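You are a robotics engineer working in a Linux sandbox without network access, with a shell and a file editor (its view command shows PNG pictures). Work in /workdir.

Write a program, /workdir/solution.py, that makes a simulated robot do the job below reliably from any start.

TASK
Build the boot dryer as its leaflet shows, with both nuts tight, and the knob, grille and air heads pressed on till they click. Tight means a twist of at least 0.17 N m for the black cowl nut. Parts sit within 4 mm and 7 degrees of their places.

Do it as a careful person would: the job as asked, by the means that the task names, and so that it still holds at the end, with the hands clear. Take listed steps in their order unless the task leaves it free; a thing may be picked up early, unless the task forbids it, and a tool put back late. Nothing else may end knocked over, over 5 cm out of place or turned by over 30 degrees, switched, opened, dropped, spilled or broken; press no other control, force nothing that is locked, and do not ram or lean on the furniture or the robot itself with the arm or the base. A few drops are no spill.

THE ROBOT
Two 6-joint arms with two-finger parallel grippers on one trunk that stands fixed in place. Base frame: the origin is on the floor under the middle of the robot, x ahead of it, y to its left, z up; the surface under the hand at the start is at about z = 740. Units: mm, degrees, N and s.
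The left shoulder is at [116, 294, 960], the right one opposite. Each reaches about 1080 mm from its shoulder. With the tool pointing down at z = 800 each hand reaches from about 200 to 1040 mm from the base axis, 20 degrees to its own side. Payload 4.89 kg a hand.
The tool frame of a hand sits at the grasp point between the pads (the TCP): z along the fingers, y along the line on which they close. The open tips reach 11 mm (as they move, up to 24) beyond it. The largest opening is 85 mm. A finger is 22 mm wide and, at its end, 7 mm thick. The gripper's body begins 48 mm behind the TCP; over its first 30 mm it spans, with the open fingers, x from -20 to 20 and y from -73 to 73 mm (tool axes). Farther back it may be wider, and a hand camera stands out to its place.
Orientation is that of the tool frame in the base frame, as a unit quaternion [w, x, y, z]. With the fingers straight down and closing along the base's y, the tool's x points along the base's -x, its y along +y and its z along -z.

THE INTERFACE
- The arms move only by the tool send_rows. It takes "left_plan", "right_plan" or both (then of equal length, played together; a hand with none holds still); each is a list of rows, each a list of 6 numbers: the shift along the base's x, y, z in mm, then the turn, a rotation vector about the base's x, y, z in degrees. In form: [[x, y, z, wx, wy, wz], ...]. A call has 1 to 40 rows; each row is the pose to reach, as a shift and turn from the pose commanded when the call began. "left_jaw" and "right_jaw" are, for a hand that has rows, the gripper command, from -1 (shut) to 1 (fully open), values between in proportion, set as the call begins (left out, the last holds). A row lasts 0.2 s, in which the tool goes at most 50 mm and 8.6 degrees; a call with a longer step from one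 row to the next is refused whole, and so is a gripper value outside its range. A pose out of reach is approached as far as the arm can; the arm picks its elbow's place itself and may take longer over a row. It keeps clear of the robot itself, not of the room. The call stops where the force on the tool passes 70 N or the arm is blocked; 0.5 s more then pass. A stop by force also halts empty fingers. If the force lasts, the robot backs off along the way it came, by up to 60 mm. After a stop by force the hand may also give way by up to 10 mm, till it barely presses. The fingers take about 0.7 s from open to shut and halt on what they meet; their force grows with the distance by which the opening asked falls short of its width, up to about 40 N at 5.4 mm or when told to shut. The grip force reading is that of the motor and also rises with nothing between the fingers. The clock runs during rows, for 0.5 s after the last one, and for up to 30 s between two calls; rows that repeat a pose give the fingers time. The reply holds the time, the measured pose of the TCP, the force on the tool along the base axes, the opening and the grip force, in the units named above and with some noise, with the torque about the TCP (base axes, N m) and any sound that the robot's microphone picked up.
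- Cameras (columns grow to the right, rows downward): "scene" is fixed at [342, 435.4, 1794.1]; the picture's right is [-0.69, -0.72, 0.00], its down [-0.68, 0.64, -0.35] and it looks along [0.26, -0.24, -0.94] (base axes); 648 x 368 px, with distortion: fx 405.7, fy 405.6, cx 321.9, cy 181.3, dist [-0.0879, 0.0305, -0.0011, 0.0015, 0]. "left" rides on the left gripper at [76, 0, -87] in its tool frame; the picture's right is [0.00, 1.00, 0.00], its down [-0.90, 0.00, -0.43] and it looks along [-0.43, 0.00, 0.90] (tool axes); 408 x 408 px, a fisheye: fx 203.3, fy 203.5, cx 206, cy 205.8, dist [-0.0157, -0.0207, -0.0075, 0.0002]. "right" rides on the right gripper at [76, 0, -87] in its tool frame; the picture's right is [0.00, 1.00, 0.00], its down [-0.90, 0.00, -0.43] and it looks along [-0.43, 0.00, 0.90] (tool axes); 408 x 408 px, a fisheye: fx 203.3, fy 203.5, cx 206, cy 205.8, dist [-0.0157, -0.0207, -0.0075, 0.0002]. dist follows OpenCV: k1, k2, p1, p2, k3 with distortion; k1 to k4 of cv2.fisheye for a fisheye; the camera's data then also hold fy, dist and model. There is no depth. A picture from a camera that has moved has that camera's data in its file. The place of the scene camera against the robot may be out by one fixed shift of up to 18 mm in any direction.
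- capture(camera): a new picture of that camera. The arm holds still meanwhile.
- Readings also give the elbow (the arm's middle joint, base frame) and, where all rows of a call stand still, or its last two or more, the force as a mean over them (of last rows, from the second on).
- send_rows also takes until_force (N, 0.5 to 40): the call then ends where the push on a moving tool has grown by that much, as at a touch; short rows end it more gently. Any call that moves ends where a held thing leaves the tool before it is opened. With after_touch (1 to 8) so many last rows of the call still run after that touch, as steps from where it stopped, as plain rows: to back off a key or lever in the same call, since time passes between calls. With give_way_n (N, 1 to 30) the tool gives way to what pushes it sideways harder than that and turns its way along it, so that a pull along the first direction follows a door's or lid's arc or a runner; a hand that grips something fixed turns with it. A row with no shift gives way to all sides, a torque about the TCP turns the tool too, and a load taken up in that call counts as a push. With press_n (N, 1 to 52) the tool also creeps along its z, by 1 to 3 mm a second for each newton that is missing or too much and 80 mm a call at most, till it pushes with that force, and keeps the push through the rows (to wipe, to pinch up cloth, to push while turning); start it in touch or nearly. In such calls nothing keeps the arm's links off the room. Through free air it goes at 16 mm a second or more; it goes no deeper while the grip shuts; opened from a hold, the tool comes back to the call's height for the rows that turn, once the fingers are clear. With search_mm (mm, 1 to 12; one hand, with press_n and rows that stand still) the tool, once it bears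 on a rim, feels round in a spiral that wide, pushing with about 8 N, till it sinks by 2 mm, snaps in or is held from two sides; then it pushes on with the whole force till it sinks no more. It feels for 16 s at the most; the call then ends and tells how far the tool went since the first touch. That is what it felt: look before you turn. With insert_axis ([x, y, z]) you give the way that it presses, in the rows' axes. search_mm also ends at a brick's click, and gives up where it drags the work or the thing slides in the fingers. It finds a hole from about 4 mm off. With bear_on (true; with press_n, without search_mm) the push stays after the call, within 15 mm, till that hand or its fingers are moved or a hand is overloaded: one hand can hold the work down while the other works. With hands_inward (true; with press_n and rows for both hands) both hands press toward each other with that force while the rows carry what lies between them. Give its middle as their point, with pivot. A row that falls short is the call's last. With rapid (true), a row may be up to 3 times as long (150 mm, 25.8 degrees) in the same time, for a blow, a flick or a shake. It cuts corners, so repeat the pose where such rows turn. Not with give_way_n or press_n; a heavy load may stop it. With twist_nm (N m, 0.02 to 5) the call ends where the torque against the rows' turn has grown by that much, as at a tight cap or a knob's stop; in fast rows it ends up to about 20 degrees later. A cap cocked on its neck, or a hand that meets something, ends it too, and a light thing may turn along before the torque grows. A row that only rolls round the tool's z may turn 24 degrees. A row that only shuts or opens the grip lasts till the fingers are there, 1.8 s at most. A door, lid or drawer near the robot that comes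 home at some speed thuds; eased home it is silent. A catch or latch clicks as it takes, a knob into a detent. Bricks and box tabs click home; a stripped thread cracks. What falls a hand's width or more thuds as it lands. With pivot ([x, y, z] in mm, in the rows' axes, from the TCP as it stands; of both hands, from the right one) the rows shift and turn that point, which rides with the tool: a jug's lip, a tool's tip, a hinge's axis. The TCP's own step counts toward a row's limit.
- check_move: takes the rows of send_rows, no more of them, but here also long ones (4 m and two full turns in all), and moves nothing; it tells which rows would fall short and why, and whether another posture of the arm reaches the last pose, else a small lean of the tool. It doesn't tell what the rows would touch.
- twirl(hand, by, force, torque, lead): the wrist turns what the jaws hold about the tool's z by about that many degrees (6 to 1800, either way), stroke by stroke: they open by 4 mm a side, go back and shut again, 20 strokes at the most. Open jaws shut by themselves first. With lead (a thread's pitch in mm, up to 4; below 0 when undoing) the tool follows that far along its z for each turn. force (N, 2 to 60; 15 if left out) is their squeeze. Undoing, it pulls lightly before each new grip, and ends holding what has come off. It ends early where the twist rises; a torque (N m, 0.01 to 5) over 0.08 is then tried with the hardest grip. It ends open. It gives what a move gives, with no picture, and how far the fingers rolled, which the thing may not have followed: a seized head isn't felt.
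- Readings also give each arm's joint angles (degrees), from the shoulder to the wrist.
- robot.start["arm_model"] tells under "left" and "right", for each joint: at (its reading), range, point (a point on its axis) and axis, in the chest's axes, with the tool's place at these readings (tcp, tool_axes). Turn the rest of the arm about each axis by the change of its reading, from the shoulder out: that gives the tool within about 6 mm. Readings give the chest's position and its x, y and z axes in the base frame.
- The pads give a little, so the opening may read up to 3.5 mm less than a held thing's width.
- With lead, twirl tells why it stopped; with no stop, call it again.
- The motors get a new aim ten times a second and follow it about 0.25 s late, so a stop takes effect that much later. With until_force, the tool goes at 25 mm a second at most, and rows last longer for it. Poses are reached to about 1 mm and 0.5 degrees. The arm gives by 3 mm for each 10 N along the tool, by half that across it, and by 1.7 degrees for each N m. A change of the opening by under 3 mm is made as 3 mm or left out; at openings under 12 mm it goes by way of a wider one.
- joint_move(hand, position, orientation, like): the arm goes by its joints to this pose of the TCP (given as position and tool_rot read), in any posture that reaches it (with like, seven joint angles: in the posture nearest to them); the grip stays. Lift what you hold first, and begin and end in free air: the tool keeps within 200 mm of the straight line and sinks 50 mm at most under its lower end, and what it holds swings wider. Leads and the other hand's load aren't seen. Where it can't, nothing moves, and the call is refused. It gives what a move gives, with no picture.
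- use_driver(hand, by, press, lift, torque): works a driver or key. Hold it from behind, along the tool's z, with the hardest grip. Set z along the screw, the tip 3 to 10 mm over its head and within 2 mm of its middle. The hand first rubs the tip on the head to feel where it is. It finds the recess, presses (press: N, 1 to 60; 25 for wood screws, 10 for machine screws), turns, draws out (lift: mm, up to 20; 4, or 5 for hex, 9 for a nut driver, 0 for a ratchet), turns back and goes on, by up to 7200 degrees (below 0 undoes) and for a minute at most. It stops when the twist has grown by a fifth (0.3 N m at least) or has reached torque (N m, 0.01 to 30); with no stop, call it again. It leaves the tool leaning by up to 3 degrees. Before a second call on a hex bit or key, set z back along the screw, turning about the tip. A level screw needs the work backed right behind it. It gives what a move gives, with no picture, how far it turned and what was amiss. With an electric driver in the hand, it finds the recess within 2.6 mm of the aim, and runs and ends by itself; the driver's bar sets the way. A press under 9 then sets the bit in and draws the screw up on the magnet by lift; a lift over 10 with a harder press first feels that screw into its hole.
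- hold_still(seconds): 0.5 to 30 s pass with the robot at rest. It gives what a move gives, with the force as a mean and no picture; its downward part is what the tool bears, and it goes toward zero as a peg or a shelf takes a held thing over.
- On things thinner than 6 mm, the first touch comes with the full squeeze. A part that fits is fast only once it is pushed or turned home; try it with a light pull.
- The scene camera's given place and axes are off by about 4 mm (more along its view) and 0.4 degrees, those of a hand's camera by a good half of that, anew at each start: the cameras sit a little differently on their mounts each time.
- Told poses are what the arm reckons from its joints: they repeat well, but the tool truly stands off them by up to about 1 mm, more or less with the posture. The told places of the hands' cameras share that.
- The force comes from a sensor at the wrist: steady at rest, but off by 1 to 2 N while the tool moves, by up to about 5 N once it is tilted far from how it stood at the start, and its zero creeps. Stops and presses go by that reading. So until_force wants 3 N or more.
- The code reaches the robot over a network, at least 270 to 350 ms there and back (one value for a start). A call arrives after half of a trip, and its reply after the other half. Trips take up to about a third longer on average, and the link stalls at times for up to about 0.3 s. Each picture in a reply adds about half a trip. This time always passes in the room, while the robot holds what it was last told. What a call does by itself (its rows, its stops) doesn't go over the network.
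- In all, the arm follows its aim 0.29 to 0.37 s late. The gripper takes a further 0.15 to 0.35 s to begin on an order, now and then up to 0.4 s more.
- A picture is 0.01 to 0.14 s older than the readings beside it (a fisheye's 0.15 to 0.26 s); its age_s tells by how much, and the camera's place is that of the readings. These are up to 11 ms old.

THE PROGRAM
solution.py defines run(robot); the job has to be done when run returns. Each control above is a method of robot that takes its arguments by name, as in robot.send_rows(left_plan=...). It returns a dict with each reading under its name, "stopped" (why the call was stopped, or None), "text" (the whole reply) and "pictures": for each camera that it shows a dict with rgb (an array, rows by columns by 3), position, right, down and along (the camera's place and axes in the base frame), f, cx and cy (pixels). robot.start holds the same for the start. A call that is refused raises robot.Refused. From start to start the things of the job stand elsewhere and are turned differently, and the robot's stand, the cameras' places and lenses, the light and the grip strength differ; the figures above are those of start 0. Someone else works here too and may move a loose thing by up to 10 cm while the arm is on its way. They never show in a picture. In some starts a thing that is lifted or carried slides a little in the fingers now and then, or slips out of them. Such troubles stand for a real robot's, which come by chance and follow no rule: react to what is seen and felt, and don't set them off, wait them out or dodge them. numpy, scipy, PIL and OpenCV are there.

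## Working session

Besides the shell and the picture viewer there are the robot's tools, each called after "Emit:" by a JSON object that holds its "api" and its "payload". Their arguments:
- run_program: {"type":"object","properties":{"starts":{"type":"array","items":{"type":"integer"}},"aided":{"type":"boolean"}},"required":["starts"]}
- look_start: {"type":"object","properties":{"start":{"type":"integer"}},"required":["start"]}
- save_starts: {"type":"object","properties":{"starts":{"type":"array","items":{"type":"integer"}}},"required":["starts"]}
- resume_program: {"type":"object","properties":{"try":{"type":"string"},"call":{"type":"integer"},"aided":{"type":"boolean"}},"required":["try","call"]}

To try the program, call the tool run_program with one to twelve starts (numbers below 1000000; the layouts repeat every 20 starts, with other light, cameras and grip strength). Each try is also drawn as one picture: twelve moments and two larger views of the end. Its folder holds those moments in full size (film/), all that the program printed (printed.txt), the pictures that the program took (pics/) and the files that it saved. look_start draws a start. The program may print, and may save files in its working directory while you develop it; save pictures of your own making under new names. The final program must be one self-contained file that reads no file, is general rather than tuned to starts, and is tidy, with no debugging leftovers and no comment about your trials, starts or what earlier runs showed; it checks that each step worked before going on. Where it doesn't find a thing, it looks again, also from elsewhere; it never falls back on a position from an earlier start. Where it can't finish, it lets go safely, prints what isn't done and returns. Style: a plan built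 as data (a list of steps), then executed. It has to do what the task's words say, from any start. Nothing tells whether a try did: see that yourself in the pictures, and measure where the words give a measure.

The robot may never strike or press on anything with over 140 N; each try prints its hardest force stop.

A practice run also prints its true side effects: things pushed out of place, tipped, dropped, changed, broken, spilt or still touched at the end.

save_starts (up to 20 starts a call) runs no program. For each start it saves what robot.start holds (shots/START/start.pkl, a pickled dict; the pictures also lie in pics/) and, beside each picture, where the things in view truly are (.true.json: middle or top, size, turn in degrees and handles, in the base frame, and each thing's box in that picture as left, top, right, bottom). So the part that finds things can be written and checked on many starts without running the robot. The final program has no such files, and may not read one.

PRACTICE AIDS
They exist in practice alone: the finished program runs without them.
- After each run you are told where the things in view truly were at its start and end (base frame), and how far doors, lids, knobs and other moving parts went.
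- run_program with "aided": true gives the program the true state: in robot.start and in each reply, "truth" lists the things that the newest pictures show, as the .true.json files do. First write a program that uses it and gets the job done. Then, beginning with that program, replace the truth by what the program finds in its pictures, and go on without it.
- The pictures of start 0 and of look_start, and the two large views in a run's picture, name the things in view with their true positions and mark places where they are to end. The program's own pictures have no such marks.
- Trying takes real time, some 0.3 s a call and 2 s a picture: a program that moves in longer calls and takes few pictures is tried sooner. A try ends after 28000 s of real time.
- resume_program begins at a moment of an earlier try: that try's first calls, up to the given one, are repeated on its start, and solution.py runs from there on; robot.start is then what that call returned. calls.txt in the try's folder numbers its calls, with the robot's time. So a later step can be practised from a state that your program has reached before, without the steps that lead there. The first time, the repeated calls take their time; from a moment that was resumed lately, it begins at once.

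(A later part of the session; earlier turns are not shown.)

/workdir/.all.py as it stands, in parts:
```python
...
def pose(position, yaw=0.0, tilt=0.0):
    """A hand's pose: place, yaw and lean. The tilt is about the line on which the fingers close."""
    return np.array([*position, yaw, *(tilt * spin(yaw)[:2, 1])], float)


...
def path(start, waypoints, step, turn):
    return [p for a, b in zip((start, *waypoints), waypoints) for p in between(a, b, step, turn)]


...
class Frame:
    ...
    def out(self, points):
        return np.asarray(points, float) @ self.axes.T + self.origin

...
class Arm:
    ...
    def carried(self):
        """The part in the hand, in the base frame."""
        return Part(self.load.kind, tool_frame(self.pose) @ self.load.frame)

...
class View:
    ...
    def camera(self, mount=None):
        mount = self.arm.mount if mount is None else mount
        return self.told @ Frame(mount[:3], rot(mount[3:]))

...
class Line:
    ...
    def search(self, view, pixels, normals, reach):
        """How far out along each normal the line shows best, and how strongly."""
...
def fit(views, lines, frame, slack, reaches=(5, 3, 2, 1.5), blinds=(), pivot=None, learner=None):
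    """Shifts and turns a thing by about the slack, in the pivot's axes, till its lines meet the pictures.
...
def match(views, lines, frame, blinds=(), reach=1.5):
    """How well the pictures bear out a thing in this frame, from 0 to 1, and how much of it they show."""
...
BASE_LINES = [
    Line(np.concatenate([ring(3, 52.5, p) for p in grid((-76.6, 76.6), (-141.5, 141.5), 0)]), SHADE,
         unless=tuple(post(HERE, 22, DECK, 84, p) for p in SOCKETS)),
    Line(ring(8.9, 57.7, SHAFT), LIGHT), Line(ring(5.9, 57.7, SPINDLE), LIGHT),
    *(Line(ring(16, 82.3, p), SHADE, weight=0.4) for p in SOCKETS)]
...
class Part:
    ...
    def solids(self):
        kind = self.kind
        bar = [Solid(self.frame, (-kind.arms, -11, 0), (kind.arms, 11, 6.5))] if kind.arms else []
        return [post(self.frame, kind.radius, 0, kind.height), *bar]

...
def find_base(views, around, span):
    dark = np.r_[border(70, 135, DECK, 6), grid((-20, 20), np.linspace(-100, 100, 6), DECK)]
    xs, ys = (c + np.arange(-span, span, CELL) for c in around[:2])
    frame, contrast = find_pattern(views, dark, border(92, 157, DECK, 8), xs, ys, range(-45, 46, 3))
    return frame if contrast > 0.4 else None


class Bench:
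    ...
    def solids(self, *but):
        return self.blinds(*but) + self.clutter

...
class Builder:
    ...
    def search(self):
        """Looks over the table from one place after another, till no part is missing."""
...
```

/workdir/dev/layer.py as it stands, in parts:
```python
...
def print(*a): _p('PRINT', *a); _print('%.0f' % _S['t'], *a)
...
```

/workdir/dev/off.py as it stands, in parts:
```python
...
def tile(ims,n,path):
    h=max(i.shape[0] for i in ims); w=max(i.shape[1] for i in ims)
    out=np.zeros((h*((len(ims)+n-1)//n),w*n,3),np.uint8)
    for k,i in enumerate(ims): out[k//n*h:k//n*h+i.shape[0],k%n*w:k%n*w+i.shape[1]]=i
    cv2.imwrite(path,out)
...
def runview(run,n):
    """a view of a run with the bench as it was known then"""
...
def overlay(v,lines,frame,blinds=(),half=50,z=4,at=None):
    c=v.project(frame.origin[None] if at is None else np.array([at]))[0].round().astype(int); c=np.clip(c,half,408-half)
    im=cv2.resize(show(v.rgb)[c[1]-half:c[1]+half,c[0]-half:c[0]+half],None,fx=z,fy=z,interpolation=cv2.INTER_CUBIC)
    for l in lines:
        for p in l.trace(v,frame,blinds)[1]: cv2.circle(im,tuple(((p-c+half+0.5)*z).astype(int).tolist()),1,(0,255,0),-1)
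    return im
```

```bash
cd /workdir && cat src/30_view.py src/40_fit.py
```

```text
# ------------------------------------------------------------------ pictures

GAMMA = 2.2


class View:
    """One picture of a hand camera, scaled so that the table is white (1, 1, 1)."""

    def __init__(self, picture, arm):
        self.arm, self.gap = arm, arm.gap
        self.tool = tool_frame(arm.pose)
        u, _, vt = np.linalg.svd(np.array([picture[k] for k in ("right", "down", "along")], float).T)
        self.told = Frame(np.array(picture["position"], float), u @ vt)
        self.focus = np.array([picture["f"], picture["fy"]], float)
        self.middle = np.array([picture["cx"], picture["cy"]], float)
        self.dist = np.array(picture["dist"], float)
        self.blinds = hand_solids(self.tool, arm.gap)
        rgb = np.asarray(picture["rgb"], np.float32)
        self.size = np.array(rgb.shape[1::-1])
        least = rgb.min(2)
        low, high = np.percentile(least[least > 8], (75, 95))
        self.rgb = rgb / np.median(rgb[(least >= low) & (least <= high)], 0)
        self.maps = {}

    def camera(self, mount=None):
        mount = self.arm.mount if mount is None else mount
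        return self.told @ Frame(mount[:3], rot(mount[3:]))

    @property
    def eye(self):
        return self.told.out(self.arm.mount[:3])

    def project(self, points, mount=None):
        q = self.camera(mount).into(points)
        r = np.hypot(q[..., 0], q[..., 1]) + 1e-9
        angle = np.minimum(np.arctan2(r, q[..., 2]), 1.3)
        a2, k = angle * angle, self.dist
        bent = angle * (1 + a2 * (k[0] + a2 * (k[1] + a2 * (k[2] + a2 * k[3]))))
        return q[..., :2] * (bent / r)[..., None] * self.focus + self.middle

    def shows(self, points, pixels, blinds=()):
        """Which points are in the picture and hidden neither by the hand nor by the given solids."""
        seen = np.linalg.norm(pixels - self.middle, axis=-1) < self.size.max() / 2 - 9
        eye = self.eye
        rays = unit(points - eye)
        for solid in (*self.blinds, *blinds):
            way = solid.middle - eye
            tangent = way @ way - solid.size ** 2
            doubt = seen & (rays @ way > (math.sqrt(tangent) if tangent > 0 else -np.inf))
            if doubt.any():
                seen[doubt] = ~solid.hides(eye, points[doubt])
        return seen

    def map(self, name):
        if name not in self.maps:
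            self.maps[name] = np.ascontiguousarray(MAPS[name](self), np.float32)
        return self.maps[name]

    def sample(self, name, pixels):
        image = self.map(name)
        flat = pixels.reshape(-1, 2).astype(np.float32)
        rows = np.pad(flat, ((0, 1024 - len(flat) % 1024), (0, 0))).reshape(-1, 1024, 2)
        values = cv2.remap(image, rows, None, cv2.INTER_LINEAR, borderMode=cv2.BORDER_REPLICATE)
        return values.reshape(-1, *image.shape[2:])[:len(flat)].reshape(pixels.shape[:-1] + image.shape[2:])


def blur(image, sigma):
    return cv2.GaussianBlur(image, (0, 0), sigma)


def ramp(x, zero, one):
    return np.clip((x - zero) / (one - zero), 0, 1)


def tinted(view, hue, spread):
    hsv = view.map("hsv")
    return (ramp(np.abs(wrap(hsv[..., 0] - hue)), spread + 6, spread)
            * ramp(hsv[..., 1], 0.2, 0.36) * ramp(hsv[..., 2], 0.1, 0.18))


def slotted(view):
    slots = cv2.morphologyEx(view.map("light"), cv2.MORPH_BLACKHAT, np.ones((5, 5), np.uint8))
    return ramp(blur(slots, 1.5), 0.012, 0.045) * ramp(view.map("hsv")[..., 1], 0.3, 0.2)


MAPS = {
    "smooth": lambda v: blur(v.rgb ** GAMMA, 0.6) ** (1 / GAMMA),
    "light": lambda v: v.map("smooth").mean(2),
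    "hsv": lambda v: cv2.cvtColor(v.map("smooth"), cv2.COLOR_RGB2HSV),
    "dark": lambda v: ramp(v.map("light"), 0.68, 0.42),
    "black": lambda v: v.map("dark") * ramp(np.ptp(v.map("smooth"), axis=2), 0.16, 0.08),
    "red": lambda v: tinted(v, 0, 9),
    "orange": lambda v: tinted(v, 23, 10),
    "green": lambda v: tinted(v, 128, 25),
    "blue": lambda v: tinted(v, 215, 15),
    "slotted": slotted,
    "marked": lambda v: np.maximum(v.map("dark"), ramp(v.map("hsv")[..., 1], 0.15, 0.3)),
}


def mosaic(views, name, xs, ys, z, unseen=0.0, blinds=()):
    """The mean of a map over all views, on a level grid."""
    points = np.stack(np.meshgrid(xs, ys, [z], indexing="ij"), -1)[:, :, 0]
    total, weight = np.full(points.shape[:2], 1e-3 * unseen), np.full(points.shape[:2], 1e-3)
    for view in views:
        pixels = view.project(points)
        w = view.shows(points, pixels, blinds) * (300 / np.linalg.norm(points - view.eye, axis=-1)) ** 2
        total += w * view.sample(name, pixels)
        weight += w
    return total / weight


def find_pattern(views, dark, light, xs, ys, yaws):
    """Where on the table a pattern of dark and light points fits best: its frame and contrast."""
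    cell = xs[1] - xs[0]
    points = np.r_[dark, light]
    weights = np.r_[np.full(len(dark), 1 / len(dark)), np.full(len(light), -1 / len(light))]
    rim = int(np.hypot(points[:, 0], points[:, 1]).max() / cell) + 2
    wide = [a[0] + cell * np.arange(-rim, len(a) + rim) for a in (xs, ys)]
    layers = {z: mosaic(views, "dark", *wide, TABLE + z, 0.5) for z in set(points[:, 2])}
    best = (None, -1.0)
    for yaw in yaws:
        score = np.zeros((len(xs), len(ys)))
        cells = np.round((points @ spin(yaw).T)[:, :2] / cell).astype(int) + rim
        for (i, j), z, weight in zip(cells, points[:, 2], weights):
            score += weight * layers[z][i:i + len(xs), j:j + len(ys)]
        i, j = np.unravel_index(score.argmax(), score.shape)
        if score[i, j] > best[1]:
            best = (standing(xs[i], ys[j], TABLE, yaw), score[i, j])
    return best


def grid(xs, ys, z):
    return np.array([(x, y, z) for x in xs for y in ys], float)


def border(x, y, z, count):
    xs, ys = np.linspace(-x, x, count), np.linspace(-y, y, 2 * count)
    return np.r_[grid((-x, x), ys, z), grid(xs, (-y, y), z)]


# ------------------------------------------------------------------ fitting shapes to pictures

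LIGHT, RED, GREEN, BLUE = np.array([[1, 1, 1], [3, -3, 0], [-3, 3, 0], [-3, 0, 3]]) / 3
SHADE, ORANGE = -LIGHT, -BLUE
MOUNT_SLACK = np.array([3, 3, 3, 0.3, 0.3, 0.3])


@dataclass
class Line:
    """The outline of a convex set of points, as pictures show it.

    It is an "edge" with more of the tone inside, a "border" with more on either side, or a "stripe" of the tone.
    """
    points: np.ndarray
    tone: np.ndarray
    form: str = "edge"
    look: str = None
    faces: object = None
    facing: float = 0.15
    unless: tuple = ()
    weight: float = 1.0

    def trace(self, view, frame, blinds):
        """The visible samples of the line: in the thing's frame, in the picture, and their outward normals."""
        eye = frame.into(view.eye)
        rays = self.points - eye
        q = rays @ rot(lean_to(unit(rays.mean(0))))
        flat = view.focus[0] * q[:, :2] / np.maximum(q[:, 2:], 1)
        loop = cv2.convexHull(flat.astype(np.float32), returnPoints=False).ravel()
        loop = np.r_[loop, loop[0]]
        run = np.r_[0, np.cumsum(np.linalg.norm(np.diff(flat[loop], axis=0), axis=1))]
        at = np.linspace(0, run[-1], int(np.clip(run[-1] / 2.5, 12, 120)), endpoint=False)
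        at = (at + np.array([[0], [-1], [1]])) % run[-1]
        points = np.stack([np.interp(at, run, c) for c in self.points[loop].T], -1)
        pixels = view.project(frame.out(points))
        normals = unit(pixels[2] - pixels[1])[:, ::-1] * (1, -1)
        points, pixels = points[0], pixels[0]
        seen = view.shows(frame.out(points), pixels, blinds)
        if self.faces is not None:
            seen &= (self.faces(points) * unit(eye - points)).sum(1) > self.facing
        for solid in self.unless:
            seen &= ~solid.hides(eye, 2 * points - eye)
        return points[seen], pixels[seen], normals[seen], seen.mean()

    def search(self, view, pixels, normals, reach):
        """How far out along each normal the line shows best, and how strongly."""
        steps = np.arange(-reach - 3, reach + 3.1, 0.5)
        colours = view.sample("smooth", pixels[:, None] + steps[:, None] * normals[:, None])
        tones = colours @ self.tone
        if self.form == "stripe":
            answer = tones[:, 4:-4] - (tones[:, :-8] + tones[:, 8:]) / 2
        else:
            answer = tones[:, 2:-6] - tones[:, 6:-2]
        if self.form == "border":
            answer = np.abs(answer)
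        peaks = answer[:, 2:-2] * ((answer[:, 2:-2] >= answer[:, 1:-3]) & (answer[:, 2:-2] >= answer[:, 3:-1]))
        best = (peaks * (1 - 0.4 * (steps[6:-6] / reach) ** 2)).argmax(1)
        rows, near = np.arange(len(pixels))[:, None], best[:, None] + np.arange(13)
        if self.form == "stripe":
            profile = tones[rows, near][:, 3:-3]
            profile = profile - profile.min(1, keepdims=True)
        else:
            light = colours[rows, near] ** GAMMA
            profile = ((light[:, 2:-4] - light[:, 4:-2]) * (light[:, 3] - light[:, 9])[:, None]).sum(2)
        crest = np.maximum(profile - 0.6 * profile.max(1, keepdims=True), 0) + 1e-12
        return (crest * steps[near[:, 3:-3]]).sum(1) / crest.sum(1), np.maximum(peaks[rows[:, 0], best], 0)


def upward(points):
    return UP


def downward(points):
    return -UP


def sideways(points):
    return unit(points * (1, 1, 0))


def ring(radius, z, at=(0, 0)):
    angles = np.linspace(0, 2 * np.pi, 48, endpoint=False)
    return np.c_[at[0] + radius * np.cos(angles), at[1] + radius * np.sin(angles), np.full(48, z)]


def lathe(*profile):
    return np.concatenate([ring(*p) for p in profile])


def sightings(views, lines, frame, reach, blinds):
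    """For each view and line: the samples, where the picture shows them, their normals and their weights."""
    for view in views:
        for line in lines:
            points, pixels, normals, _ = line.trace(view, frame, blinds)
            if len(points):
                offsets, strength = line.search(view, pixels, normals, reach)
                weights = line.weight * ramp(strength, 0.015, 0.08)
                yield view, points, pixels + offsets[:, None] * normals, normals, weights


def fit(views, lines, frame, slack, reaches=(5, 3, 2, 1.5), blinds=(), pivot=None, learner=None):
    """Shifts and turns a thing by about the slack, in the pivot's axes, till its lines meet the pictures.

    The mount of the learner's camera is fitted along with it.
    """
    pivot = pivot or Frame(frame.origin)
    start, mount = pivot.inverse() @ frame, learner.mount if learner else np.zeros(6)
    slack = np.r_[slack, MOUNT_SLACK * bool(learner)]
    free = np.flatnonzero(slack)
    state = np.r_[np.zeros(6), mount]

    def moved(x):
        return pivot @ Frame(x[:3], rot(x[3:6])) @ start

    def misses(x, seen):
        return np.concatenate([((view.project(moved(x).out(points), x[6:] if view.arm is learner else None)
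                                 - found) * normals).sum(1) for view, points, found, normals, _ in seen])

    for reach in reaches:
        seen = list(sightings(views, lines, moved(state), reach, blinds))
        if not seen:
            break
        miss, weights = misses(state, seen), np.concatenate([s[4] for s in seen])
        rates = np.stack([misses(state + 0.1 * np.eye(12)[k], seen) - miss for k in free], 1) / 0.1
        pull, step = slack[free] ** -2.0, np.zeros(len(free))
        for scale in reach * np.array([2, 1, 0.5, 0.3, 0.2, 0.2]):
            w = weights / (1 + ((miss + rates @ step) / scale) ** 2)
            step = -np.linalg.solve(rates.T * w @ rates + np.diag(pull), rates.T @ (w * miss) + pull * state[free])
        state[free] += step
        if learner:
            learner.mount = state[6:].copy()
    return moved(state)


def match(views, lines, frame, blinds=(), reach=1.5):
    """How well the pictures bear out a thing in this frame, from 0 to 1, and how much of it they show."""
    good = shown = 1e-6
    for view in views:
        nearness = min(1, 300 / np.linalg.norm(frame.origin - view.eye)) ** 2
        for line in lines:
            _, pixels, normals, share = line.trace(view, frame, blinds)
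            if len(pixels):
                offsets, strength = line.search(view, pixels, normals, reach + 1)
                marks = ramp(strength, 0.015, 0.06) * ramp(np.abs(offsets), 1.2 * reach, 0.5 * reach)
                if line.look:
                    marks *= view.sample(line.look, pixels - 2.5 * normals)
                good += nearness * share * line.weight * marks.mean()
                shown += nearness * share * line.weight
    return good / (shown + 0.02), shown / sum(line.weight for line in lines if line.faces is not downward)
```

```bash
cd /workdir && cat src/50_things.py src/70_planner.py
```

```text
# ------------------------------------------------------------------ the dryer

DECK = 55.0
SOCKETS = [(44.8, y) for y in (-110.8, -36.9, 36.9, 110.8)]
SHAFT, SPINDLE = (-39.8, -111.8), (-39.9, 35.2)
STUDS = [(-39.9, -29.8), (-39.9, 100.2)]
HERE = Frame(np.zeros(3))

BASE_LINES = [
    Line(np.concatenate([ring(3, 52.5, p) for p in grid((-76.6, 76.6), (-141.5, 141.5), 0)]), SHADE,
         unless=tuple(post(HERE, 22, DECK, 84, p) for p in SOCKETS)),
    Line(ring(8.9, 57.7, SHAFT), LIGHT), Line(ring(5.9, 57.7, SPINDLE), LIGHT),
    *(Line(ring(16, 82.3, p), SHADE, weight=0.4) for p in SOCKETS)]


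def block(x, y, bottom, top):
    return np.r_[grid((-x, x), (-y, y), bottom), grid((-x, x), (-y, y), top)]


def face(radius, z, tone, facing=0.3, **more):
    """A circle that is seen from the top of a part."""
    return Line(ring(radius, z), tone, faces=upward, facing=facing, **more)


def underside(radius, tone, **more):
    """A circle that is seen from the foot of a part."""
    return Line(ring(radius, 0), tone, faces=downward, facing=0.3, **more)


@dataclass(eq=False)
class Kind:
    """A kind of part. Its frame stands in the middle of its foot; tips is where the finger tips go.

    Standing, it shows a patch of its look from above; band is the height of an orange band round it.
    """
    name: str
    count: int
    radius: float
    height: float
    tips: float
    look: str
    patch: float
    lines: list
    arms: float = 0.0
    band: float = 0.0
    reversible: bool = False
    lines_in_hand: list = None

    @property
    def opening(self):
        return 2 * self.radius + 12

    @property
    def sign(self):
        """The look that tells the part however it lies."""
        return "orange" if self.band else self.look

    @property
    def mark(self):
        """The point on the axis round which that sign shows."""
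        return UP * (self.band or self.height / 2)

    @property
    def slopes(self):
        """The slopes of its axis at which to let go of it on the table; aslant on an arm, it tips onto its foot."""
        return (0, 30, 60, 90, 180) if self.arms else (0, 90, 180)

    @property
    def tries(self):
        """Shifts and turns from which to start a fit, round the place where the part's look shows."""
        if self.arms:
            return [(0, 0, yaw) for yaw in range(0, 180, 12)]
        return grid(range(-24, 25, 6), range(-24, 25, 6), 0) if self.look == "slotted" else [(0, 0, 0)]

    def marked_at(self, point, axes):
        return Part(self, Frame(point - axes @ self.mark, axes))

    def attitudes(self, slopes):
        """The axes of the part for all its headings at these slopes; on its side, a part rolls onto one of its arms."""
        for slope in slopes:
            if slope % 180 == 0:
                yaws, rolls = range(0, 180, 12) if self.arms else (0,), (0,)
            else:
                yaws, rolls = range(0, 360, 12 if self.band or self.arms else 30), (-13, 13) if self.arms else (0,)
            yield from (spin(yaw) @ rot([slope, 0, 0]) @ spin(roll) for yaw in yaws for roll in rolls)


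def tube(name, height):
    band = [Line(ring(15, height - z), ORANGE, "border", faces=sideways, weight=0.6) for z in (17, 25.4)]
    return Kind(name, 2, 15, height, height - 28, "black", 11,
                [face(11.9, height, SHADE, look="black"), underside(11.9, SHADE), *band,
                 Line(lathe((14.9, 0), (14.9, height - 2), (13.3, height)), LIGHT, "border", weight=0.4)],
                band=height - 21.2)


KNOB = Kind("heat knob", 1, 14, 18, 5, "red", 13,
            [Line(lathe((13, 0), (14.1, 1.5), (14.1, 16.5), (13.4, 18)), RED, look="red"), underside(3.7, SHADE)])
WHEEL = Kind("fan wheel", 1, 19, 14, 3, "slotted", 17,
             [face(3.3, 14, SHADE), face(7.2, 14, LIGHT), Line(ring(18.7, 0), LIGHT, "border", faces=sideways),
              underside(3, SHADE), underside(18.7, LIGHT, form="border")])
COWL = Kind("fan cowl", 1, 29, 34, 13, "blue", 28,
            [Line(lathe((24.7, 0), (28.9, 21), (28.9, 24.8), (24.9, 34)), BLUE, look="blue",
                  unless=(Solid(HERE, (-79, -12, 0), (79, 12, 7)),)),
             Line(block(77.7, 10.7, 0, 6.5), BLUE, look="blue", unless=(post(HERE, 30, 0, 34),)),
             face(21.1, 34, SHADE, weight=0.3)], arms=78)
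NUT_OUTLINE = Line(lathe((7.3, 0), (12.3, 5.2), (12.3, 14)), LIGHT, "border", look="black")
NUT = Kind("cowl nut", 2, 12.5, 14, 3, "black", 11,
           [face(3.2, 14, SHADE, look="black"), underside(3.2, SHADE, look="black"), NUT_OUTLINE],
           lines_in_hand=[face(3.2, 14, LIGHT, form="border"), NUT_OUTLINE])
FILTER = Kind("dust filter", 1, 20.5, 16, 8, "green", 19,
              [Line(lathe((20.2, 0), (20.2, 16)), GREEN, look="green")], reversible=True)
GRILLE = Kind("fan grille", 1, 29, 18, 5, "slotted", 24,
              [*(face(r, 18, SHADE, 0.5, form="stripe", weight=w) for r, w in ((7.7, 0.4), (13.6, 0.7), (20.1, 1.5))),
               underside(25.3, SHADE, weight=2), Line(lathe((28.7, 0), (28.7, 18)), LIGHT, "border", weight=0.4)])
CARTRIDGE = Kind("cedar cartridge", 4, 10, 42, 32, "orange", 9,
                 [Line(lathe((9.6, 0), (10, 1.5), (10, 40.5), (9.3, 42)), ORANGE, look="orange")], reversible=True)
SHORT_TUBE, LONG_TUBE = tube("short air tube", 90), tube("long air tube", 140)
HEAD = Kind("air head", 4, 19.5, 44, 8, "orange", 17,
            [Line(lathe((19.1, 0), (19.4, 4), (19.4, 29), (17.6, 36.5), (12.6, 42), (5.2, 43.8)),
                  ORANGE, look="orange"),
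             underside(16.3, SHADE, weight=0.5)])
KINDS = [LONG_TUBE, SHORT_TUBE, HEAD, CARTRIDGE, COWL, FILTER, KNOB, WHEEL, GRILLE, NUT]

SHEET = Frame(np.zeros(3), rot([0, -58, 0]))
LEAFLET_DARK = SHEET.out(np.r_[grid((28, 50), np.linspace(-180, -72, 6), 0), grid((40,), (10, 25, 40), 0)])
LEAFLET_LIGHT = SHEET.out(np.r_[grid((10,), np.linspace(-180, -72, 4), 0), grid((28, 50, 75), (-197, -50, -25, 80), 0)])
LEAFLET_LINES = [Line(SHEET.out(grid((19, 87), (-188, -64), 0)), SHADE)]


@dataclass(eq=False)
class Part:
    """A part, where it is, the step that put it on, whether it clicked then, and the way it was last dragged."""
    kind: Kind
    frame: Frame
    step: "Step" = None
    clicked: bool = False
    dragged: tuple = (0, 0, 0)

    @property
    def middle(self):
        return self.frame.out([0, 0, self.kind.height / 2])

    @property
    def mark(self):
        return self.frame.out(self.kind.mark)

    @property
    def axis(self):
        return self.frame.axes[:, 2]

    @property
    def lying(self):
        return 45 < self.frame.tilt < 135

    def reversed(self):
        return Part(self.kind, self.frame @ Frame(UP * self.kind.height, rot([180, 0, 0])))

    def width(self, across):
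        """The opening at which fingers that close along this line meet the part."""
        return self.kind.height if abs(self.axis @ across) > 0.7 else 2 * self.kind.radius

    def hindmost(self, way):
        """How far back the part reaches against a direction."""
        kind, (x, y, z) = self.kind, np.abs(way @ self.frame.axes)
        body = self.middle @ way - z * kind.height / 2 - math.hypot(x, y) * kind.radius
        return min(body, self.frame.origin @ way - x * kind.arms)

    def solids(self):
        kind = self.kind
        bar = [Solid(self.frame, (-kind.arms, -11, 0), (kind.arms, 11, 6.5))] if kind.arms else []
        return [post(self.frame, kind.radius, 0, kind.height), *bar]

    def balls(self):
        kind = self.kind
        points = lathe(*((kind.radius, z) for z in np.linspace(0, kind.height, 4)))[::4]
        if kind.arms:
            points = np.r_[points, grid(np.linspace(-kind.arms, kind.arms, 11), (-11, 11), 0)]
        return placed(self.frame, np.c_[points, np.zeros(len(points))])


def resting(part, place, slope):
    """The part turned as little as brings its axis to this slope, and laid with its middle over a place."""
    axes = place.axes.T @ part.frame.axes
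    lean = lean_to(axes[:, 2])
    axes = rot(slope * unit(lean) - lean) @ axes
    frame = Frame(-axes[:, 2] * part.kind.height / 2, axes)
    frame.origin[2] -= Part(part.kind, frame).hindmost(UP)
    return Part(part.kind, place @ frame)


@dataclass(eq=False)
class Step:
    """A part and its place on the base: the height of its foot when home, and how it is fastened.

    The part meets its place at the depth above that height, and a light push leaves it short of it.
    """
    kind: Kind
    at: tuple
    height: float
    depth: float
    short: float = 0.0
    fasten: str = ""

    @property
    def lean(self):
        """How far the hand may lean while it puts the part on."""
        return 30 if self.kind.height > 30 else 22.5 if self.kind is NUT else 15


# ------------------------------------------------------------------ choosing grasps, places and ways

AMPLE = 7.0
YAWS = np.arange(-255, 256, 15)
TILTS = np.arange(-60, 61, 7.5)
ROLLS = (-10, 10, -20, 20, -27, 27)
HANDY, STEEPEST = 45, 62
PLAY, DRAG = 12.0, 30.0


def ranked(options, room):
    """Yields those of the (cost, pose) options that have room: the cheapest and roomiest first."""
    queue = sorted((cost, n, False, p) for n, (cost, p) in enumerate(options))
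    while queue:
        cost, n, checked, p = heapq.heappop(queue)
        if checked:
            yield p
        elif (spare := room(p)) > 0:
            heapq.heappush(queue, (cost + max(0, AMPLE - spare), n, True, p))


def exists(poses):
    return next(poses, None) is not None


def slant(part, p):
    """How far the hand in this pose would lean if the part in it were upright."""
    return angle_between(part.axis, -attitude(p)[:, 2])


def opening(part, p):
    return min(85, part.width(attitude(p)[:, 1]) + PLAY)


def grasp_pose(part, along, yaw, tilt, roll=0, aside=0):
    """The pose in which the pads meet the part's axis, with the finger tips short of any side it may rest on."""
    tool = attitude(pose((0, 0, 0), yaw, tilt)) @ rot([roll, 0, 0])
    width = part.width(tool[:, 1])
    reach = tip_reach(width)
    position = part.frame.out([0, 0, along]) + tool @ (aside, 0, 8 - reach)
    behind = unit(-tool[:, 2] * (1, 1, 0))
    for way in (UP, behind) if tilt and part.frame.tilt > 45 else (UP,):
        margin = max(2.5, along - 8) if way @ part.axis > 0.7 and not roll else 2.5
        x, y, z = way @ tool
        tips = position @ way - 11 * abs(x) - (width + PLAY + 14) / 2 * abs(y) + reach * z
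        position = position + way * max(0, part.hindmost(way) + margin - tips)
    return pose_of(position, tool, yaw)


def grips(part, lean):
    """Ways to take hold of a part: a cost, and the arguments of grasp_pose. A wide lean allows odd ones too."""
    kind, odd = part.kind, lean > HANDY
    usual = kind.tips + 8
    if part.lying:
        holds = [(0, usual, 0, 0)]
        if odd:
            holds += [(3, along, 0, 0) for along in np.arange(min(8, kind.height / 2), kind.height - 4, 11)]
            holds += [(8 + abs(aside), kind.height / 2, 90, aside) for aside in (0, -5, 5) if kind.height < 70]
        for cost, along, across, aside in holds:
            for yaw in heading_of(part.axis) + across + np.arange(-360, 361, 180):
                yield from ((cost + 0.05 * abs(tilt), along, yaw, tilt, 0, aside) for tilt in TILTS)
    else:
        along = usual if part.axis[2] > 0 else kind.height - usual
        oddities = [(0, -5), (0, 5)] + [(roll, 0) for roll in ROLLS if kind.height > 30]
        for yaw in YAWS + part.frame.yaw * bool(kind.arms):
            askew = abs(wrap(yaw - part.frame.yaw, 180)) * bool(kind.arms)
            for tilt in TILTS:
                for roll, aside in [(0, 0), *oddities] if odd and abs(tilt) < 20 else [(0, 0)]:
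                    yield 1.5 * abs(roll) + abs(aside) + 0.05 * askew, along, yaw, tilt, roll, aside


def grasps(bench, arm, part, lean, but=()):
    """The poses in which to take a part, such that the hand leans no more than this when it is upright."""
    options = []
    for cost, *grip in grips(part, lean):
        p = grasp_pose(part, *grip)
        if abs(p[3]) < 270 and slant(part, p) <= lean + 1:
            options.append((cost + 0.25 * slant(part, p) + 0.003 * abs(p[3] - arm.pose[3]), p))
    return ranked(options, lambda p: bench.room(arm, [p, raised(p, 90)], opening(part, p), 0.5, (part, *but)) - 2)


def in_the_way(bench, arm, part):
    """The loose parts that keep the hand from taking this one."""
    loose = bench.loose()
    for p in islice(grasps(bench, arm, part, 180, loose), 3):
        for other in loose:
            rest = [q for q in loose if q is not other]
            if other is not part and bench.room(arm, [p, raised(p, 90)], opening(part, p), 0.5, rest) < 2:
                yield other


def way_out(bench, part):
    """The level direction in which a part gets into the open soonest; one that lies goes lengthwise or rolls."""
    solids = bench.solids(part) + bench.walls

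    def room(shift):
        balls = part.balls() + np.r_[shift, 0]
        return min(clearance(balls, solids), balls[:, 0].min() - bench.front)

    def promise(way):
        least = min(1, room(0 * way)) - 2
        rooms = takewhile(lambda r: r > least, (room(far * way) for far in range(15, 200, 15)))
        return max((min(r, 70) - 2 * n for n, r in enumerate(rooms)), default=-1e3) - 50 * (way @ part.dragged < -0.5)

    turns = range(0, 360, 90 if part.lying else 45)
    return max((spin(heading_of(part.axis) + turn)[:, 0] for turn in turns), key=promise)


def touches(bench, arm, part, way):
    """The poses in which the tip of the shut fingers rests on a part, free to drag it this way."""
    top = np.r_[part.middle[:2], -part.hindmost(-UP)]
    options = []
    for yaw in heading_of(way) + np.arange(-360, 361, 90):
        for tilt in TILTS if abs(yaw) < 270 else ():
            tool = attitude(pose(top, yaw, tilt))
            lowest = tool @ (-11 * np.sign(round(tool[2, 0], 2)), 0, tip_reach(0))
            cost = 0.2 * abs(tilt) + 3 * abs(way @ tool[:, 1])
            options += [(cost + 0.4 * ahead, pose(top + ahead * way - lowest, yaw, tilt))
                        for ahead in (-8, -4, 0, 4, 7)]
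    drag = np.r_[DRAG * way, 0, 0, 0]
    return ranked(options, lambda p: bench.room(arm, [p, p + drag, raised(p, 90)], 0, 0.5, (part,)) - 1)


def clamped(part, tool, gap):
    """A part in the frame of the tool that grips it: midway between the pads and square to them."""
    held = Part(part.kind, tool.inverse() @ part.frame)
    if abs(held.axis[1]) > 0.7:
        pinch, axis = held.middle, held.axis * (0, 1, 0)
    else:
        pinch, axis = held.frame.out(held.frame.into([0, 0, tip_reach(gap) - 8]) * UP), held.axis * (1, 0, 1)
    turn = rot(np.degrees(np.cross(held.axis, unit(axis))))
    return Part(part.kind, Frame(pinch * (1, 0, 1), turn) @ Frame(held.frame.origin - pinch, held.frame.axes))


def holding(load, frame, yaw_near):
    """The hand's pose that brings the part it holds into this frame."""
    tool = frame @ load.frame.inverse()
    return pose_of(tool.origin, tool.axes, yaw_near)


def laying(load, p, place, slope=0):
    """The pose near p in which the hand lays its part on a place, with the part's axis at this slope."""
    frame = resting(Part(load.kind, tool_frame(p) @ load.frame), place, slope).frame
    return holding(load, frame, p[3])


def seating(load, p, seat):
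    """The pose near p in which the hand holds its part on a seat; one with arms goes lengthwise."""
    if not load.kind.arms:
        return laying(load, p, seat)
    yaw = (seat.inverse() @ tool_frame(p) @ load.frame).yaw
    return holding(load, seat @ standing(0, 0, 0, 180 * round(yaw / 180)), p[3])


def roomy(bench, arm, poses, but=()):
    """Those of the poses in which the hand can open and draw back, the best first."""
    return ranked([(0.003 * abs(p[3] - arm.pose[3]), p) for p in poses],
                  lambda p: bench.room(arm, [p, raised(p, 80)], min(85, arm.gap + PLAY), 0.5, but) - 2)


def seatings(bench, arm, step):
    yaws = range(-270, 271, 90) if step.kind.arms else YAWS
    poses = [seating(arm.load, pose((0, 0, 0), yaw), bench.seat(step)) for yaw in yaws]
    return roomy(bench, arm, poses, bench.fitted_near(step, 70))


def free_places(bench, arm, radius, shunned):
    """Places on the table within easy reach, this far from all else and off the shunned parts; the freest first."""
    points = grid(bench.xs[::8], bench.ys[::8], TABLE + 10)
    away, out = (np.linalg.norm(points[:, :2] - c[:2], axis=1) for c in (bench.base.origin, arm.pivots[0]))
    free = np.min([s.distance(points) for s in bench.solids()]
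                  + [points[:, 0] - bench.front, bench.ys[-1] - 100 - points[:, 1]], 0)
    free[(away > 400) | (out < 320) | (out > 860)] = 0
    for part in shunned:
        free[np.linalg.norm(points - part.middle, axis=1) < 250] = 0
    order = np.argsort(0.02 * away - np.minimum(free, 120))[:30]
    return [standing(*points[n, :2]) for n in order if free[n] > radius]


def parkings(bench, arm, shunned):
    """Poses in which to leave the held part on the table: as upright as may be, and handy to take again."""
    load, kind = arm.load, arm.load.kind
    for slope in kind.slopes:
        if abs(180 - load.frame.tilt - slope) < STEEPEST:
            for place in free_places(bench, arm, kind.radius + 10, shunned):
                for p in roomy(bench, arm, [laying(load, pose((0, 0, 0), yaw), place, slope) for yaw in YAWS[::2]]):
                    laid = Part(kind, tool_frame(p) @ load.frame)
                    if (clearance(laid.balls(), bench.solids()) > 8 and laid.hindmost(np.eye(3)[0]) > bench.front
                            and exists(grasps(bench, arm, laid, max(0, slope - HANDY)))):
                        yield p
                        break


def ascent(arm, p, z, hub):
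    """The way from a pose up to a height; where the arm cannot go straight up, it draws in toward the hub."""
    top = at_height(p, z)
    if arm.solve(top) is not None:
        return [top]
    way = []
    for tries in (between(top, p, 15, 1), between(top, np.r_[hub, p[3:]], 30, 1)):
        way += islice((q for q in tries if arm.solve(q) is not None), 1)
    return way or [top]


def routes(bench, arm, goal, gap, lowest):
    """Ways up and across to above a pose, the lowest first."""
    lowest = max(arm.pose[2], lowest)
    for z in np.arange(lowest, max(lowest + 1, TABLE + 480), 20):
        hub = bench.base.out((-40, 0, z - TABLE))
        up, down = ascent(arm, arm.pose, z, hub), ascent(arm, goal, z, hub)[::-1]
        a, b = up[-1], down[0]
        for middle in ([], [np.r_[a[:3], b[3:]]], [np.r_[b[:3], a[3:]]], [np.r_[hub, a[3:]], np.r_[hub, b[3:]]]):
            way = up + middle + down
            if bench.room(arm, way[:1] + path(way[0], way[1:], 25, 12), gap, 17, hold=arm.load) > -2:
                yield way
```

```bash
cd /workdir && cat > dev/t80.py <<'EOF'
exec(open('/workdir/dev/off.py').read())
run='026_start179'
ims=[]
for n in (11,12,13,14,15):
    v=runview(run,n); b=v.bench
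    tb=[t for t in v.truth or [] if 'base' in t['name']]
    blinds=[s for p in b.parts for s in p.solids()]+(v.arm.carried().solids() if v.arm.load else [])
    sc=lambda f: match([v],BASE_LINES[:1],f,blinds)
    base=fit([v],BASE_LINES,b.base,(1,1,0,0,0,.3),(3,2,1.5),blinds)
    other=find_base([v],b.base.origin,130) or b.base
    o1=fit([v], BASE_LINES[:1], other, (20, 20, 0, 0, 0, 5), (10, 6, 4)); o2=fit([v], BASE_LINES, o1, (20, 20, 0, 0, 0, 5))
    print(n,v.arm.pose.round(),b.base.origin.round(1),round(b.base.yaw,1),np.round(sc(base),2),np.round(match([v],BASE_LINES,base,blinds),2),'other',other.origin.round(1),o2.origin.round(1),round(o2.yaw,1),np.round(sc(o2),2),np.round(match([v],BASE_LINES,o2,blinds),2),[t['centre'] for t in tb])
    ims.append(overlay(v,BASE_LINES,base,blinds,half=204,z=1.5,at=v.camera().out([0,0,100])))
tile(ims,3,'/workdir/pics/t80.png')
EOF
python dev/t80.py
```

```text
11 [634.  83. 890.  90.  15.  -0.] [674.  199.2 740. ] -0.0 [0.67 0.45] [0.88 0.59] other [672.  189.2 740. ] [674.2 185.  740. ] -0.1 [0.67 0.53] [0.14 0.68] []
12 [634.  83. 880.  90.  15.  -0.] [674.2 199.  740. ] -0.1 [0.62 0.55] [0.82 0.42] other [680.2 177.  740. ] [674.3 184.2 740. ] -0.0 [0.77 0.55] [0.18 0.59] []
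13 [634.  84. 880.  90.  15.  -0.] [674.3 184.2 740. ] -0.0 [0.76 0.55] [0.23 0.45] other [680.3 178.2 740. ] [674.3 184.2 740. ] -0.1 [0.76 0.55] [0.23 0.45] []
14 [635.  72. 880. 150.   0.  -0.] [674.3 184.2 740. ] -0.1 [0.55 0.68] [0.22 0.49] other [672.3 202.2 740. ] [673.6 198.6 740. ] 0.0 [0.94 0.67] [0.77 0.58] []
15 [635.  73. 880. 150.   0.  -0.] [673.6 198.6 740. ] 0.0 [0.95 0.66] [0.87 0.49] other [671.6 204.6 740. ] [673.7 198.7 740. ] -0.0 [0.94 0.66] [0.87 0.49] []
```

View /workdir/pics/t80.png

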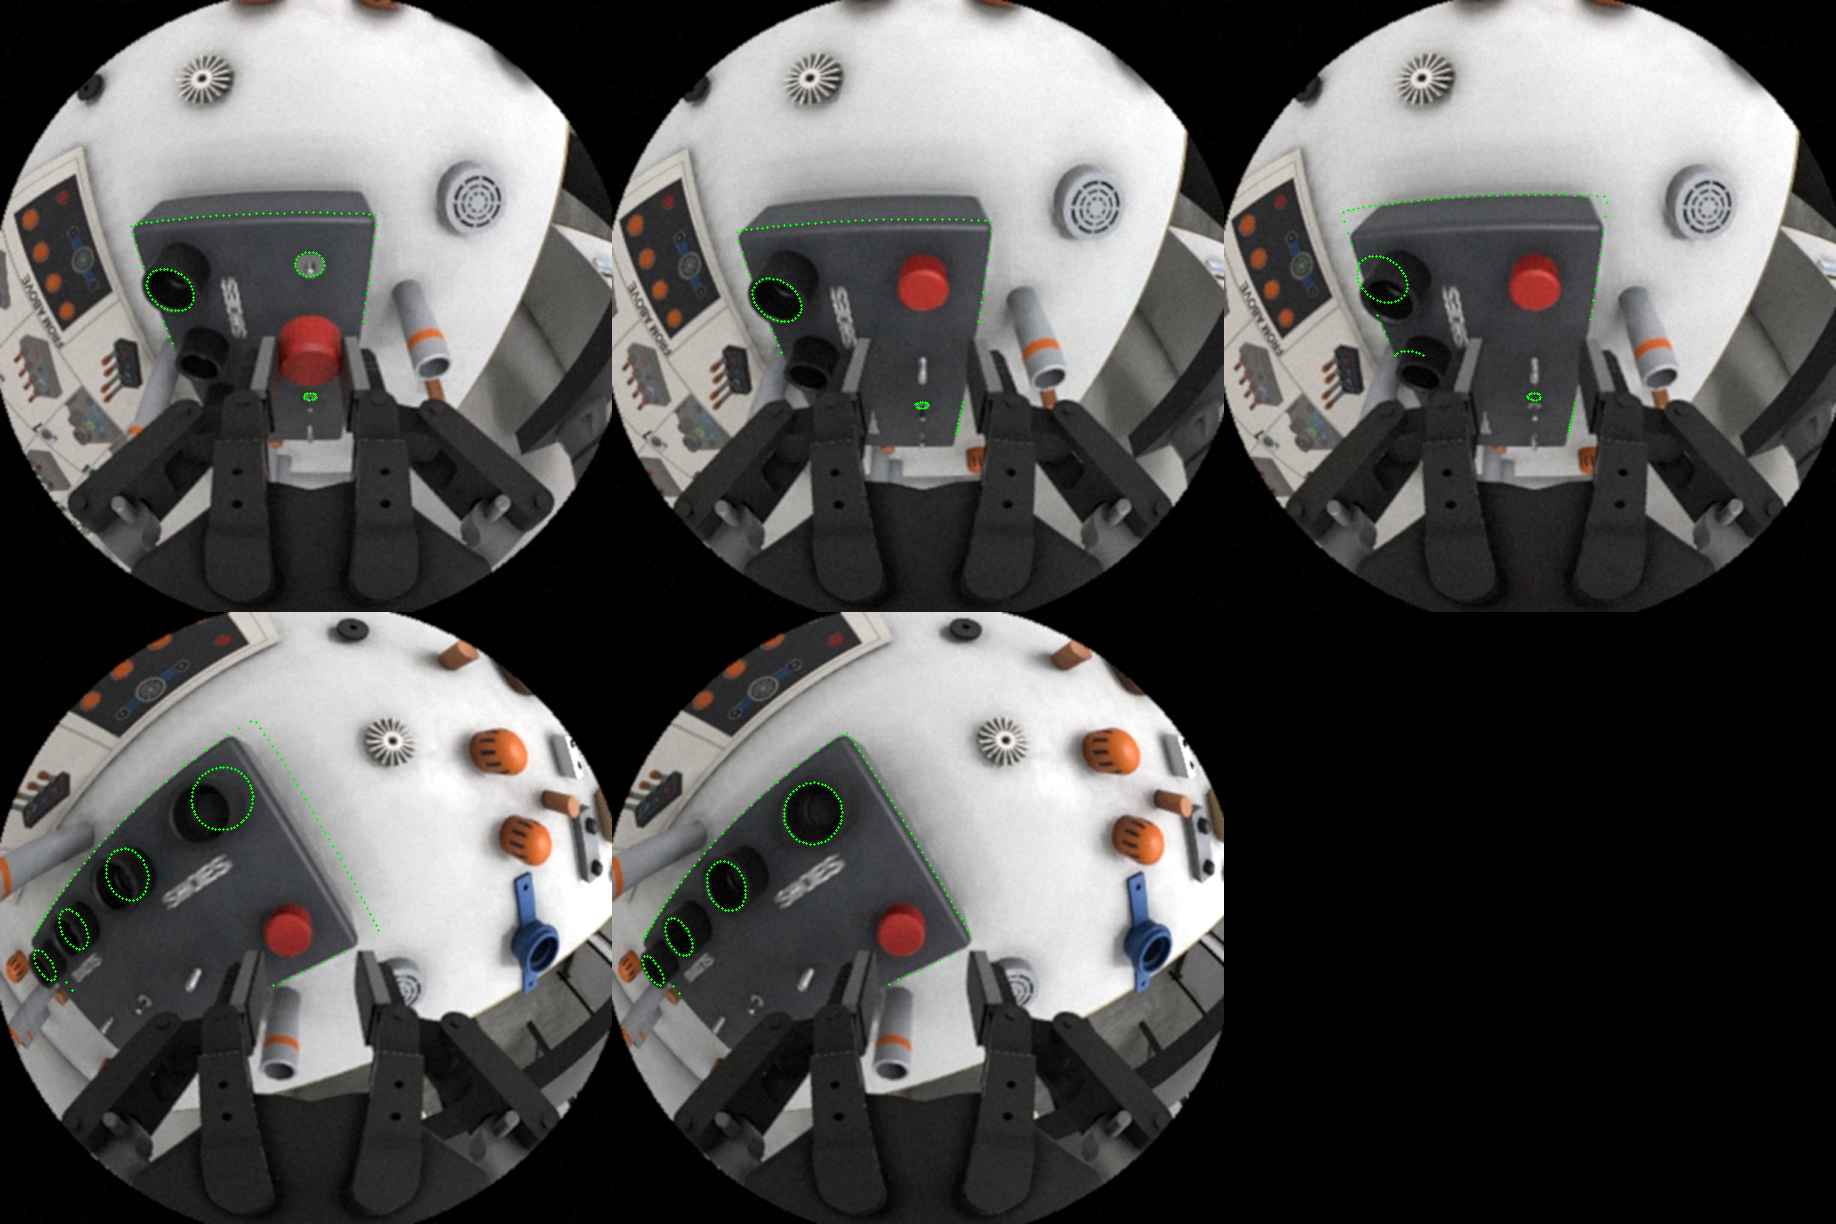

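```bash
cd /workdir && cat > dev/t81.py <<'EOF'
exec(open('/workdir/dev/off.py').read())
import re
rows=[]
for d in sorted(glob.glob('/workdir/runs/02[56]_start*')):
    run=os.path.basename(d); step=None
    for l in open(d+'/log.txt'):
        m=re.search(r'STEP (\d+)',l)
        if m: step=int(m.group(1))
        m=re.search(r'locate v(\d+)',l)
        if not m: continue
        v=runview(run,int(m.group(1))); b=v.bench
        blinds=[s for p in b.parts for s in p.solids()]+(v.arm.carried().solids() if v.arm.load else [])
        base=fit([v],BASE_LINES,b.base,(1,1,0,0,0,.3),(3,2,1.5),blinds)
        rows.append((run,v.n,step,match([v],BASE_LINES[:1],base,blinds)[0],match([v],BASE_LINES,base,blinds)[0],np.hypot(*v.arm.pose[4:])))
pickle.dump(rows,open('/workdir/dev/t81.pkl','wb'))
a=np.array([r[2:] for r in rows]); print(len(a))
for s in range(19):
    q=a[a[:,0]==s]; print(s,len(q),np.percentile(q[:,1],(0,5,50)).round(2),np.percentile(q[:,2],(0,5,50)).round(2))
for r in sorted(rows,key=lambda r:r[3])[:14]: print(r[0],r[1],r[2],np.round(r[3:],2))
print()
for r in sorted(rows,key=lambda r:r[4])[:8]: print(r[0],r[1],r[2],np.round(r[3:],2))
EOF
time python dev/t81.py; sed -n '/STEP 2 fan cowl/,/STEP 3/p' runs/026_start176/log.txt | cut -c1-230 | head -60
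```

```text
915
0 49 [0.67 0.7  0.91] [0.23 0.83 0.92]
1 48 [0.88 0.9  0.95] [0.78 0.81 0.91]
2 50 [0.91 0.91 0.95] [0.7  0.75 0.9 ]
3 48 [0.91 0.92 0.96] [0.73 0.82 0.9 ]
4 48 [0.88 0.89 0.93] [0.82 0.84 0.92]
5 48 [0.9  0.93 0.96] [0.72 0.72 0.9 ]
6 48 [0.89 0.92 0.95] [0.68 0.72 0.89]
7 48 [0.89 0.91 0.96] [0.81 0.82 0.9 ]
8 48 [0.92 0.92 0.97] [0.79 0.81 0.9 ]
9 48 [0.93 0.93 0.96] [0.74 0.8  0.89]
10 48 [0.9  0.91 0.94] [0.71 0.76 0.86]
11 48 [0.92 0.93 0.97] [0.52 0.57 0.71]
12 48 [0.93 0.93 0.96] [0.53 0.54 0.67]
13 48 [0.92 0.93 0.95] [0.47 0.5  0.65]
14 48 [0.85 0.89 0.93] [0.43 0.45 0.57]
15 48 [0.91 0.92 0.94] [0.39 0.4  0.47]
16 48 [0.91 0.93 0.96] [0.39 0.43 0.47]
17 48 [0.9  0.9  0.94] [0.41 0.45 0.56]
18 48 [0.89 0.9  0.93] [0.44 0.46 0.6 ]
026_start179 11 0 [ 0.67  0.88 14.88]
025_start159 12 0 [ 0.69  0.83 14.95]
026_start172 12 0 [ 0.69  0.79 14.99]
025_start159 11 0 [ 0.72  0.87 15.11]
026_start172 11 0 [ 0.74  0.83 14.88]
026_start179 13 0 [ 0.76  0.23 15.04]
025_start160 67 14 [ 0.85  0.69 22.6 ]
025_start160 68 14 [ 0.88  0.56 23.05]
026_start176 36 4 [0.88 0.89 0.23]
025_start160 12 0 [0.88 0.85 0.57]
026_start167 67 14 [ 0.88  0.74 22.71]
025_start158 16 1 [0.88 0.88 0.36]
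025_start165 28 4 [0.89 0.88 0.26]
026_start169 11 0 [0.89 0.95 0.11]

026_start179 13 0 [ 0.76  0.23 15.04]
025_start166 75 16 [0.94 0.39 0.16]
025_start160 71 15 [0.94 0.39 0.11]
026_start173 86 15 [0.95 0.39 0.  ]
026_start173 87 15 [0.94 0.4  0.11]
026_start179 78 16 [0.95 0.4  0.26]
025_start157 71 15 [0.95 0.41 0.  ]
025_start165 71 15 [0.96 0.41 0.49]
   107 #63 STEP 2 fan cowl
   119 #70      until_f=5 z 771.5 F [0.1, -0.9, -0.1] Mz 0.03 gap 69.8 | None | None 
   119 #70     lower err [-0.5 -1.1] -> [ 0.3  0.1 -0.1]
   121 #71   pick True fan cowl [368.6 184.4 757. ] tilt 0 hand [369.  184.4 771.8 127.7  -0.4   0.3] gap 57.6 true [ 0.4 -0.4  0. ] t0
   125 #74   load v19 slid [ 0.   0.  -0.7] turn [-0.  -0.  -0.9] m 0.65 true [ 0.6 -1.4  0. ] t1
   125 #74   locate v19 [-0.1  0.1  0. ] tilt 0.0 m 0.96/0.55
   130 #77      until_f=6 z 846.9 F [0.3, -0.8, 0.0] Mz 0.05 gap 57.6 | stopped in row 5 (left hand): touch | None 
   130 #77     lower err [0.  0.2] -> [ 0.5 -0.1 25. ]
   132 #78      until_f=12 z 846.9 F [0.3, -0.7, 0.0] Mz 0.04 gap 57.6 | stopped in row 5 (left hand): touch | None 
   132 #78     lower err [0. 0.] -> [ 0.  -0.1 26. ]
   150 #79      press_n=8 search_=4 insert_=[0, 0, -1] z 846.6 F [-0.2, -0.2, 7.2] Mz -0.08 gap 57.6 | None | None {'the left tool went since the first touch': [0.8, 1.0, 0.0]}
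   150 #79 PRINT Trying again: the fan cowl did not go on.
   151 #80 STEP 2 fan cowl
   155 #84   load v20 slid [ 0.   0.  -0.1] turn [-0.  -0.   0.8] m 0.65 true [ 0.4 -1.  -0. ] t1
   155 #84   locate v20 [ 0.2 -0.1  0. ] tilt 0.0 m 0.96/0.54
   160 #87      until_f=6 z 847.0 F [0.4, -0.8, 0.9] Mz 0.03 gap 57.6 | stopped in row 5 (left hand): touch | None 
   160 #87     lower err [0.2 0.1] -> [ 0.3 -0.  25.2]
   162 #88      until_f=12 z 847.0 F [0.3, -0.5, 0.3] Mz 0.03 gap 57.6 | stopped in row 5 (left hand): touch | None 
   162 #88     lower err [0. 0.] -> [ 0.  -0.1 26.2]
   173 #89      press_n=8 search_=4 insert_=[0, 0, -1] z 841.9 F [0.1, -1.0, 1.5] Mz 0.03 gap 57.6 | stopped in row 2 (left hand): it sank and bears again, or is held from two sides | None {'the left tool went since the first touc
   173 #89 PRINT Trying again: the fan cowl did not go on.
   174 #90   put down fan cowl
   179 #94   load v21 slid [-0.   0.  -0.4] turn [-0.  -0.  -2.7] m 0.50 true [ 0.2 -0.5  0. ] t4
   183 #96      until_f=4 z 771.1 F [0.5, -0.7, -0.3] Mz 0.04 gap 56.9 | stopped in row 9 (left hand): touch | None 
   183 #96     lower err [-0.2 -0.1] -> [-0.2 -0.4  5.5]
   186 #98   laid [409.8 203.5 757. ] slope 0 hand [409.9 202.7 840.9 105.1   0.   -0.2]
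   186 #98   search ['fan cowl']
   195 #103   suspect v22 fan cowl [409.5 201.3 757. ] axis [  0.   0. 100.] m 0.92 true [0.5 0.7 0. ] t0
   221 #117   FOUND v25 fan cowl [409.3 201.7 757. ] axis [  0.  -0. 100.] tilt 0 m 0.81 true [ 0.7  0.3 -0. ] t0
   221 #117   searched []
   221 #117 STEP 2 fan cowl
   238 #124      until_f=5 z 772.3 F [0.5, -1.4, -0.5] Mz 0.02 gap 70.6 | None | None 
   238 #124     lower err [-0.7 -0.4] -> [0.6 0.6 0.7]
   240 #125   pick True fan cowl [409.3 202.1 757. ] tilt 0 hand [410.  202.7 772.5  95.1  -0.3   0.3] gap 57.6 true [ 0.7 -0.1 -0. ] t0
   244 #128   load v28 slid [-0.   0.1 -0.2] turn [-0.   0.   0.7] m 0.84 true [ 0.1 -0.1 -0.6] t1
   244 #128   locate v28 [-0.2  0.1  0. ] tilt 0.0 m 0.96/0.53
   251 #131      until_f=6 z 827.8 F [1.0, -0.7, 0.5] Mz -0.04 gap 57.6 | stopped in row 13 (left hand): touch | None 
   251 #131     lower err [ 0.5 -0.2] -> [ 0.1 -0.1  4.8]
   254 #134   locate v29 [0.1 0.1 0. ] tilt 0.0 m 0.94/0.76
   254 #134   inspect v29 fan cowl score 0.93 h -0.2 true [ 0.2 -0.1  0.3] t0
   254 #134 STEP 3 cowl nut
real	0m48.805s
user	0m42.789s
sys	0m1.180s
```

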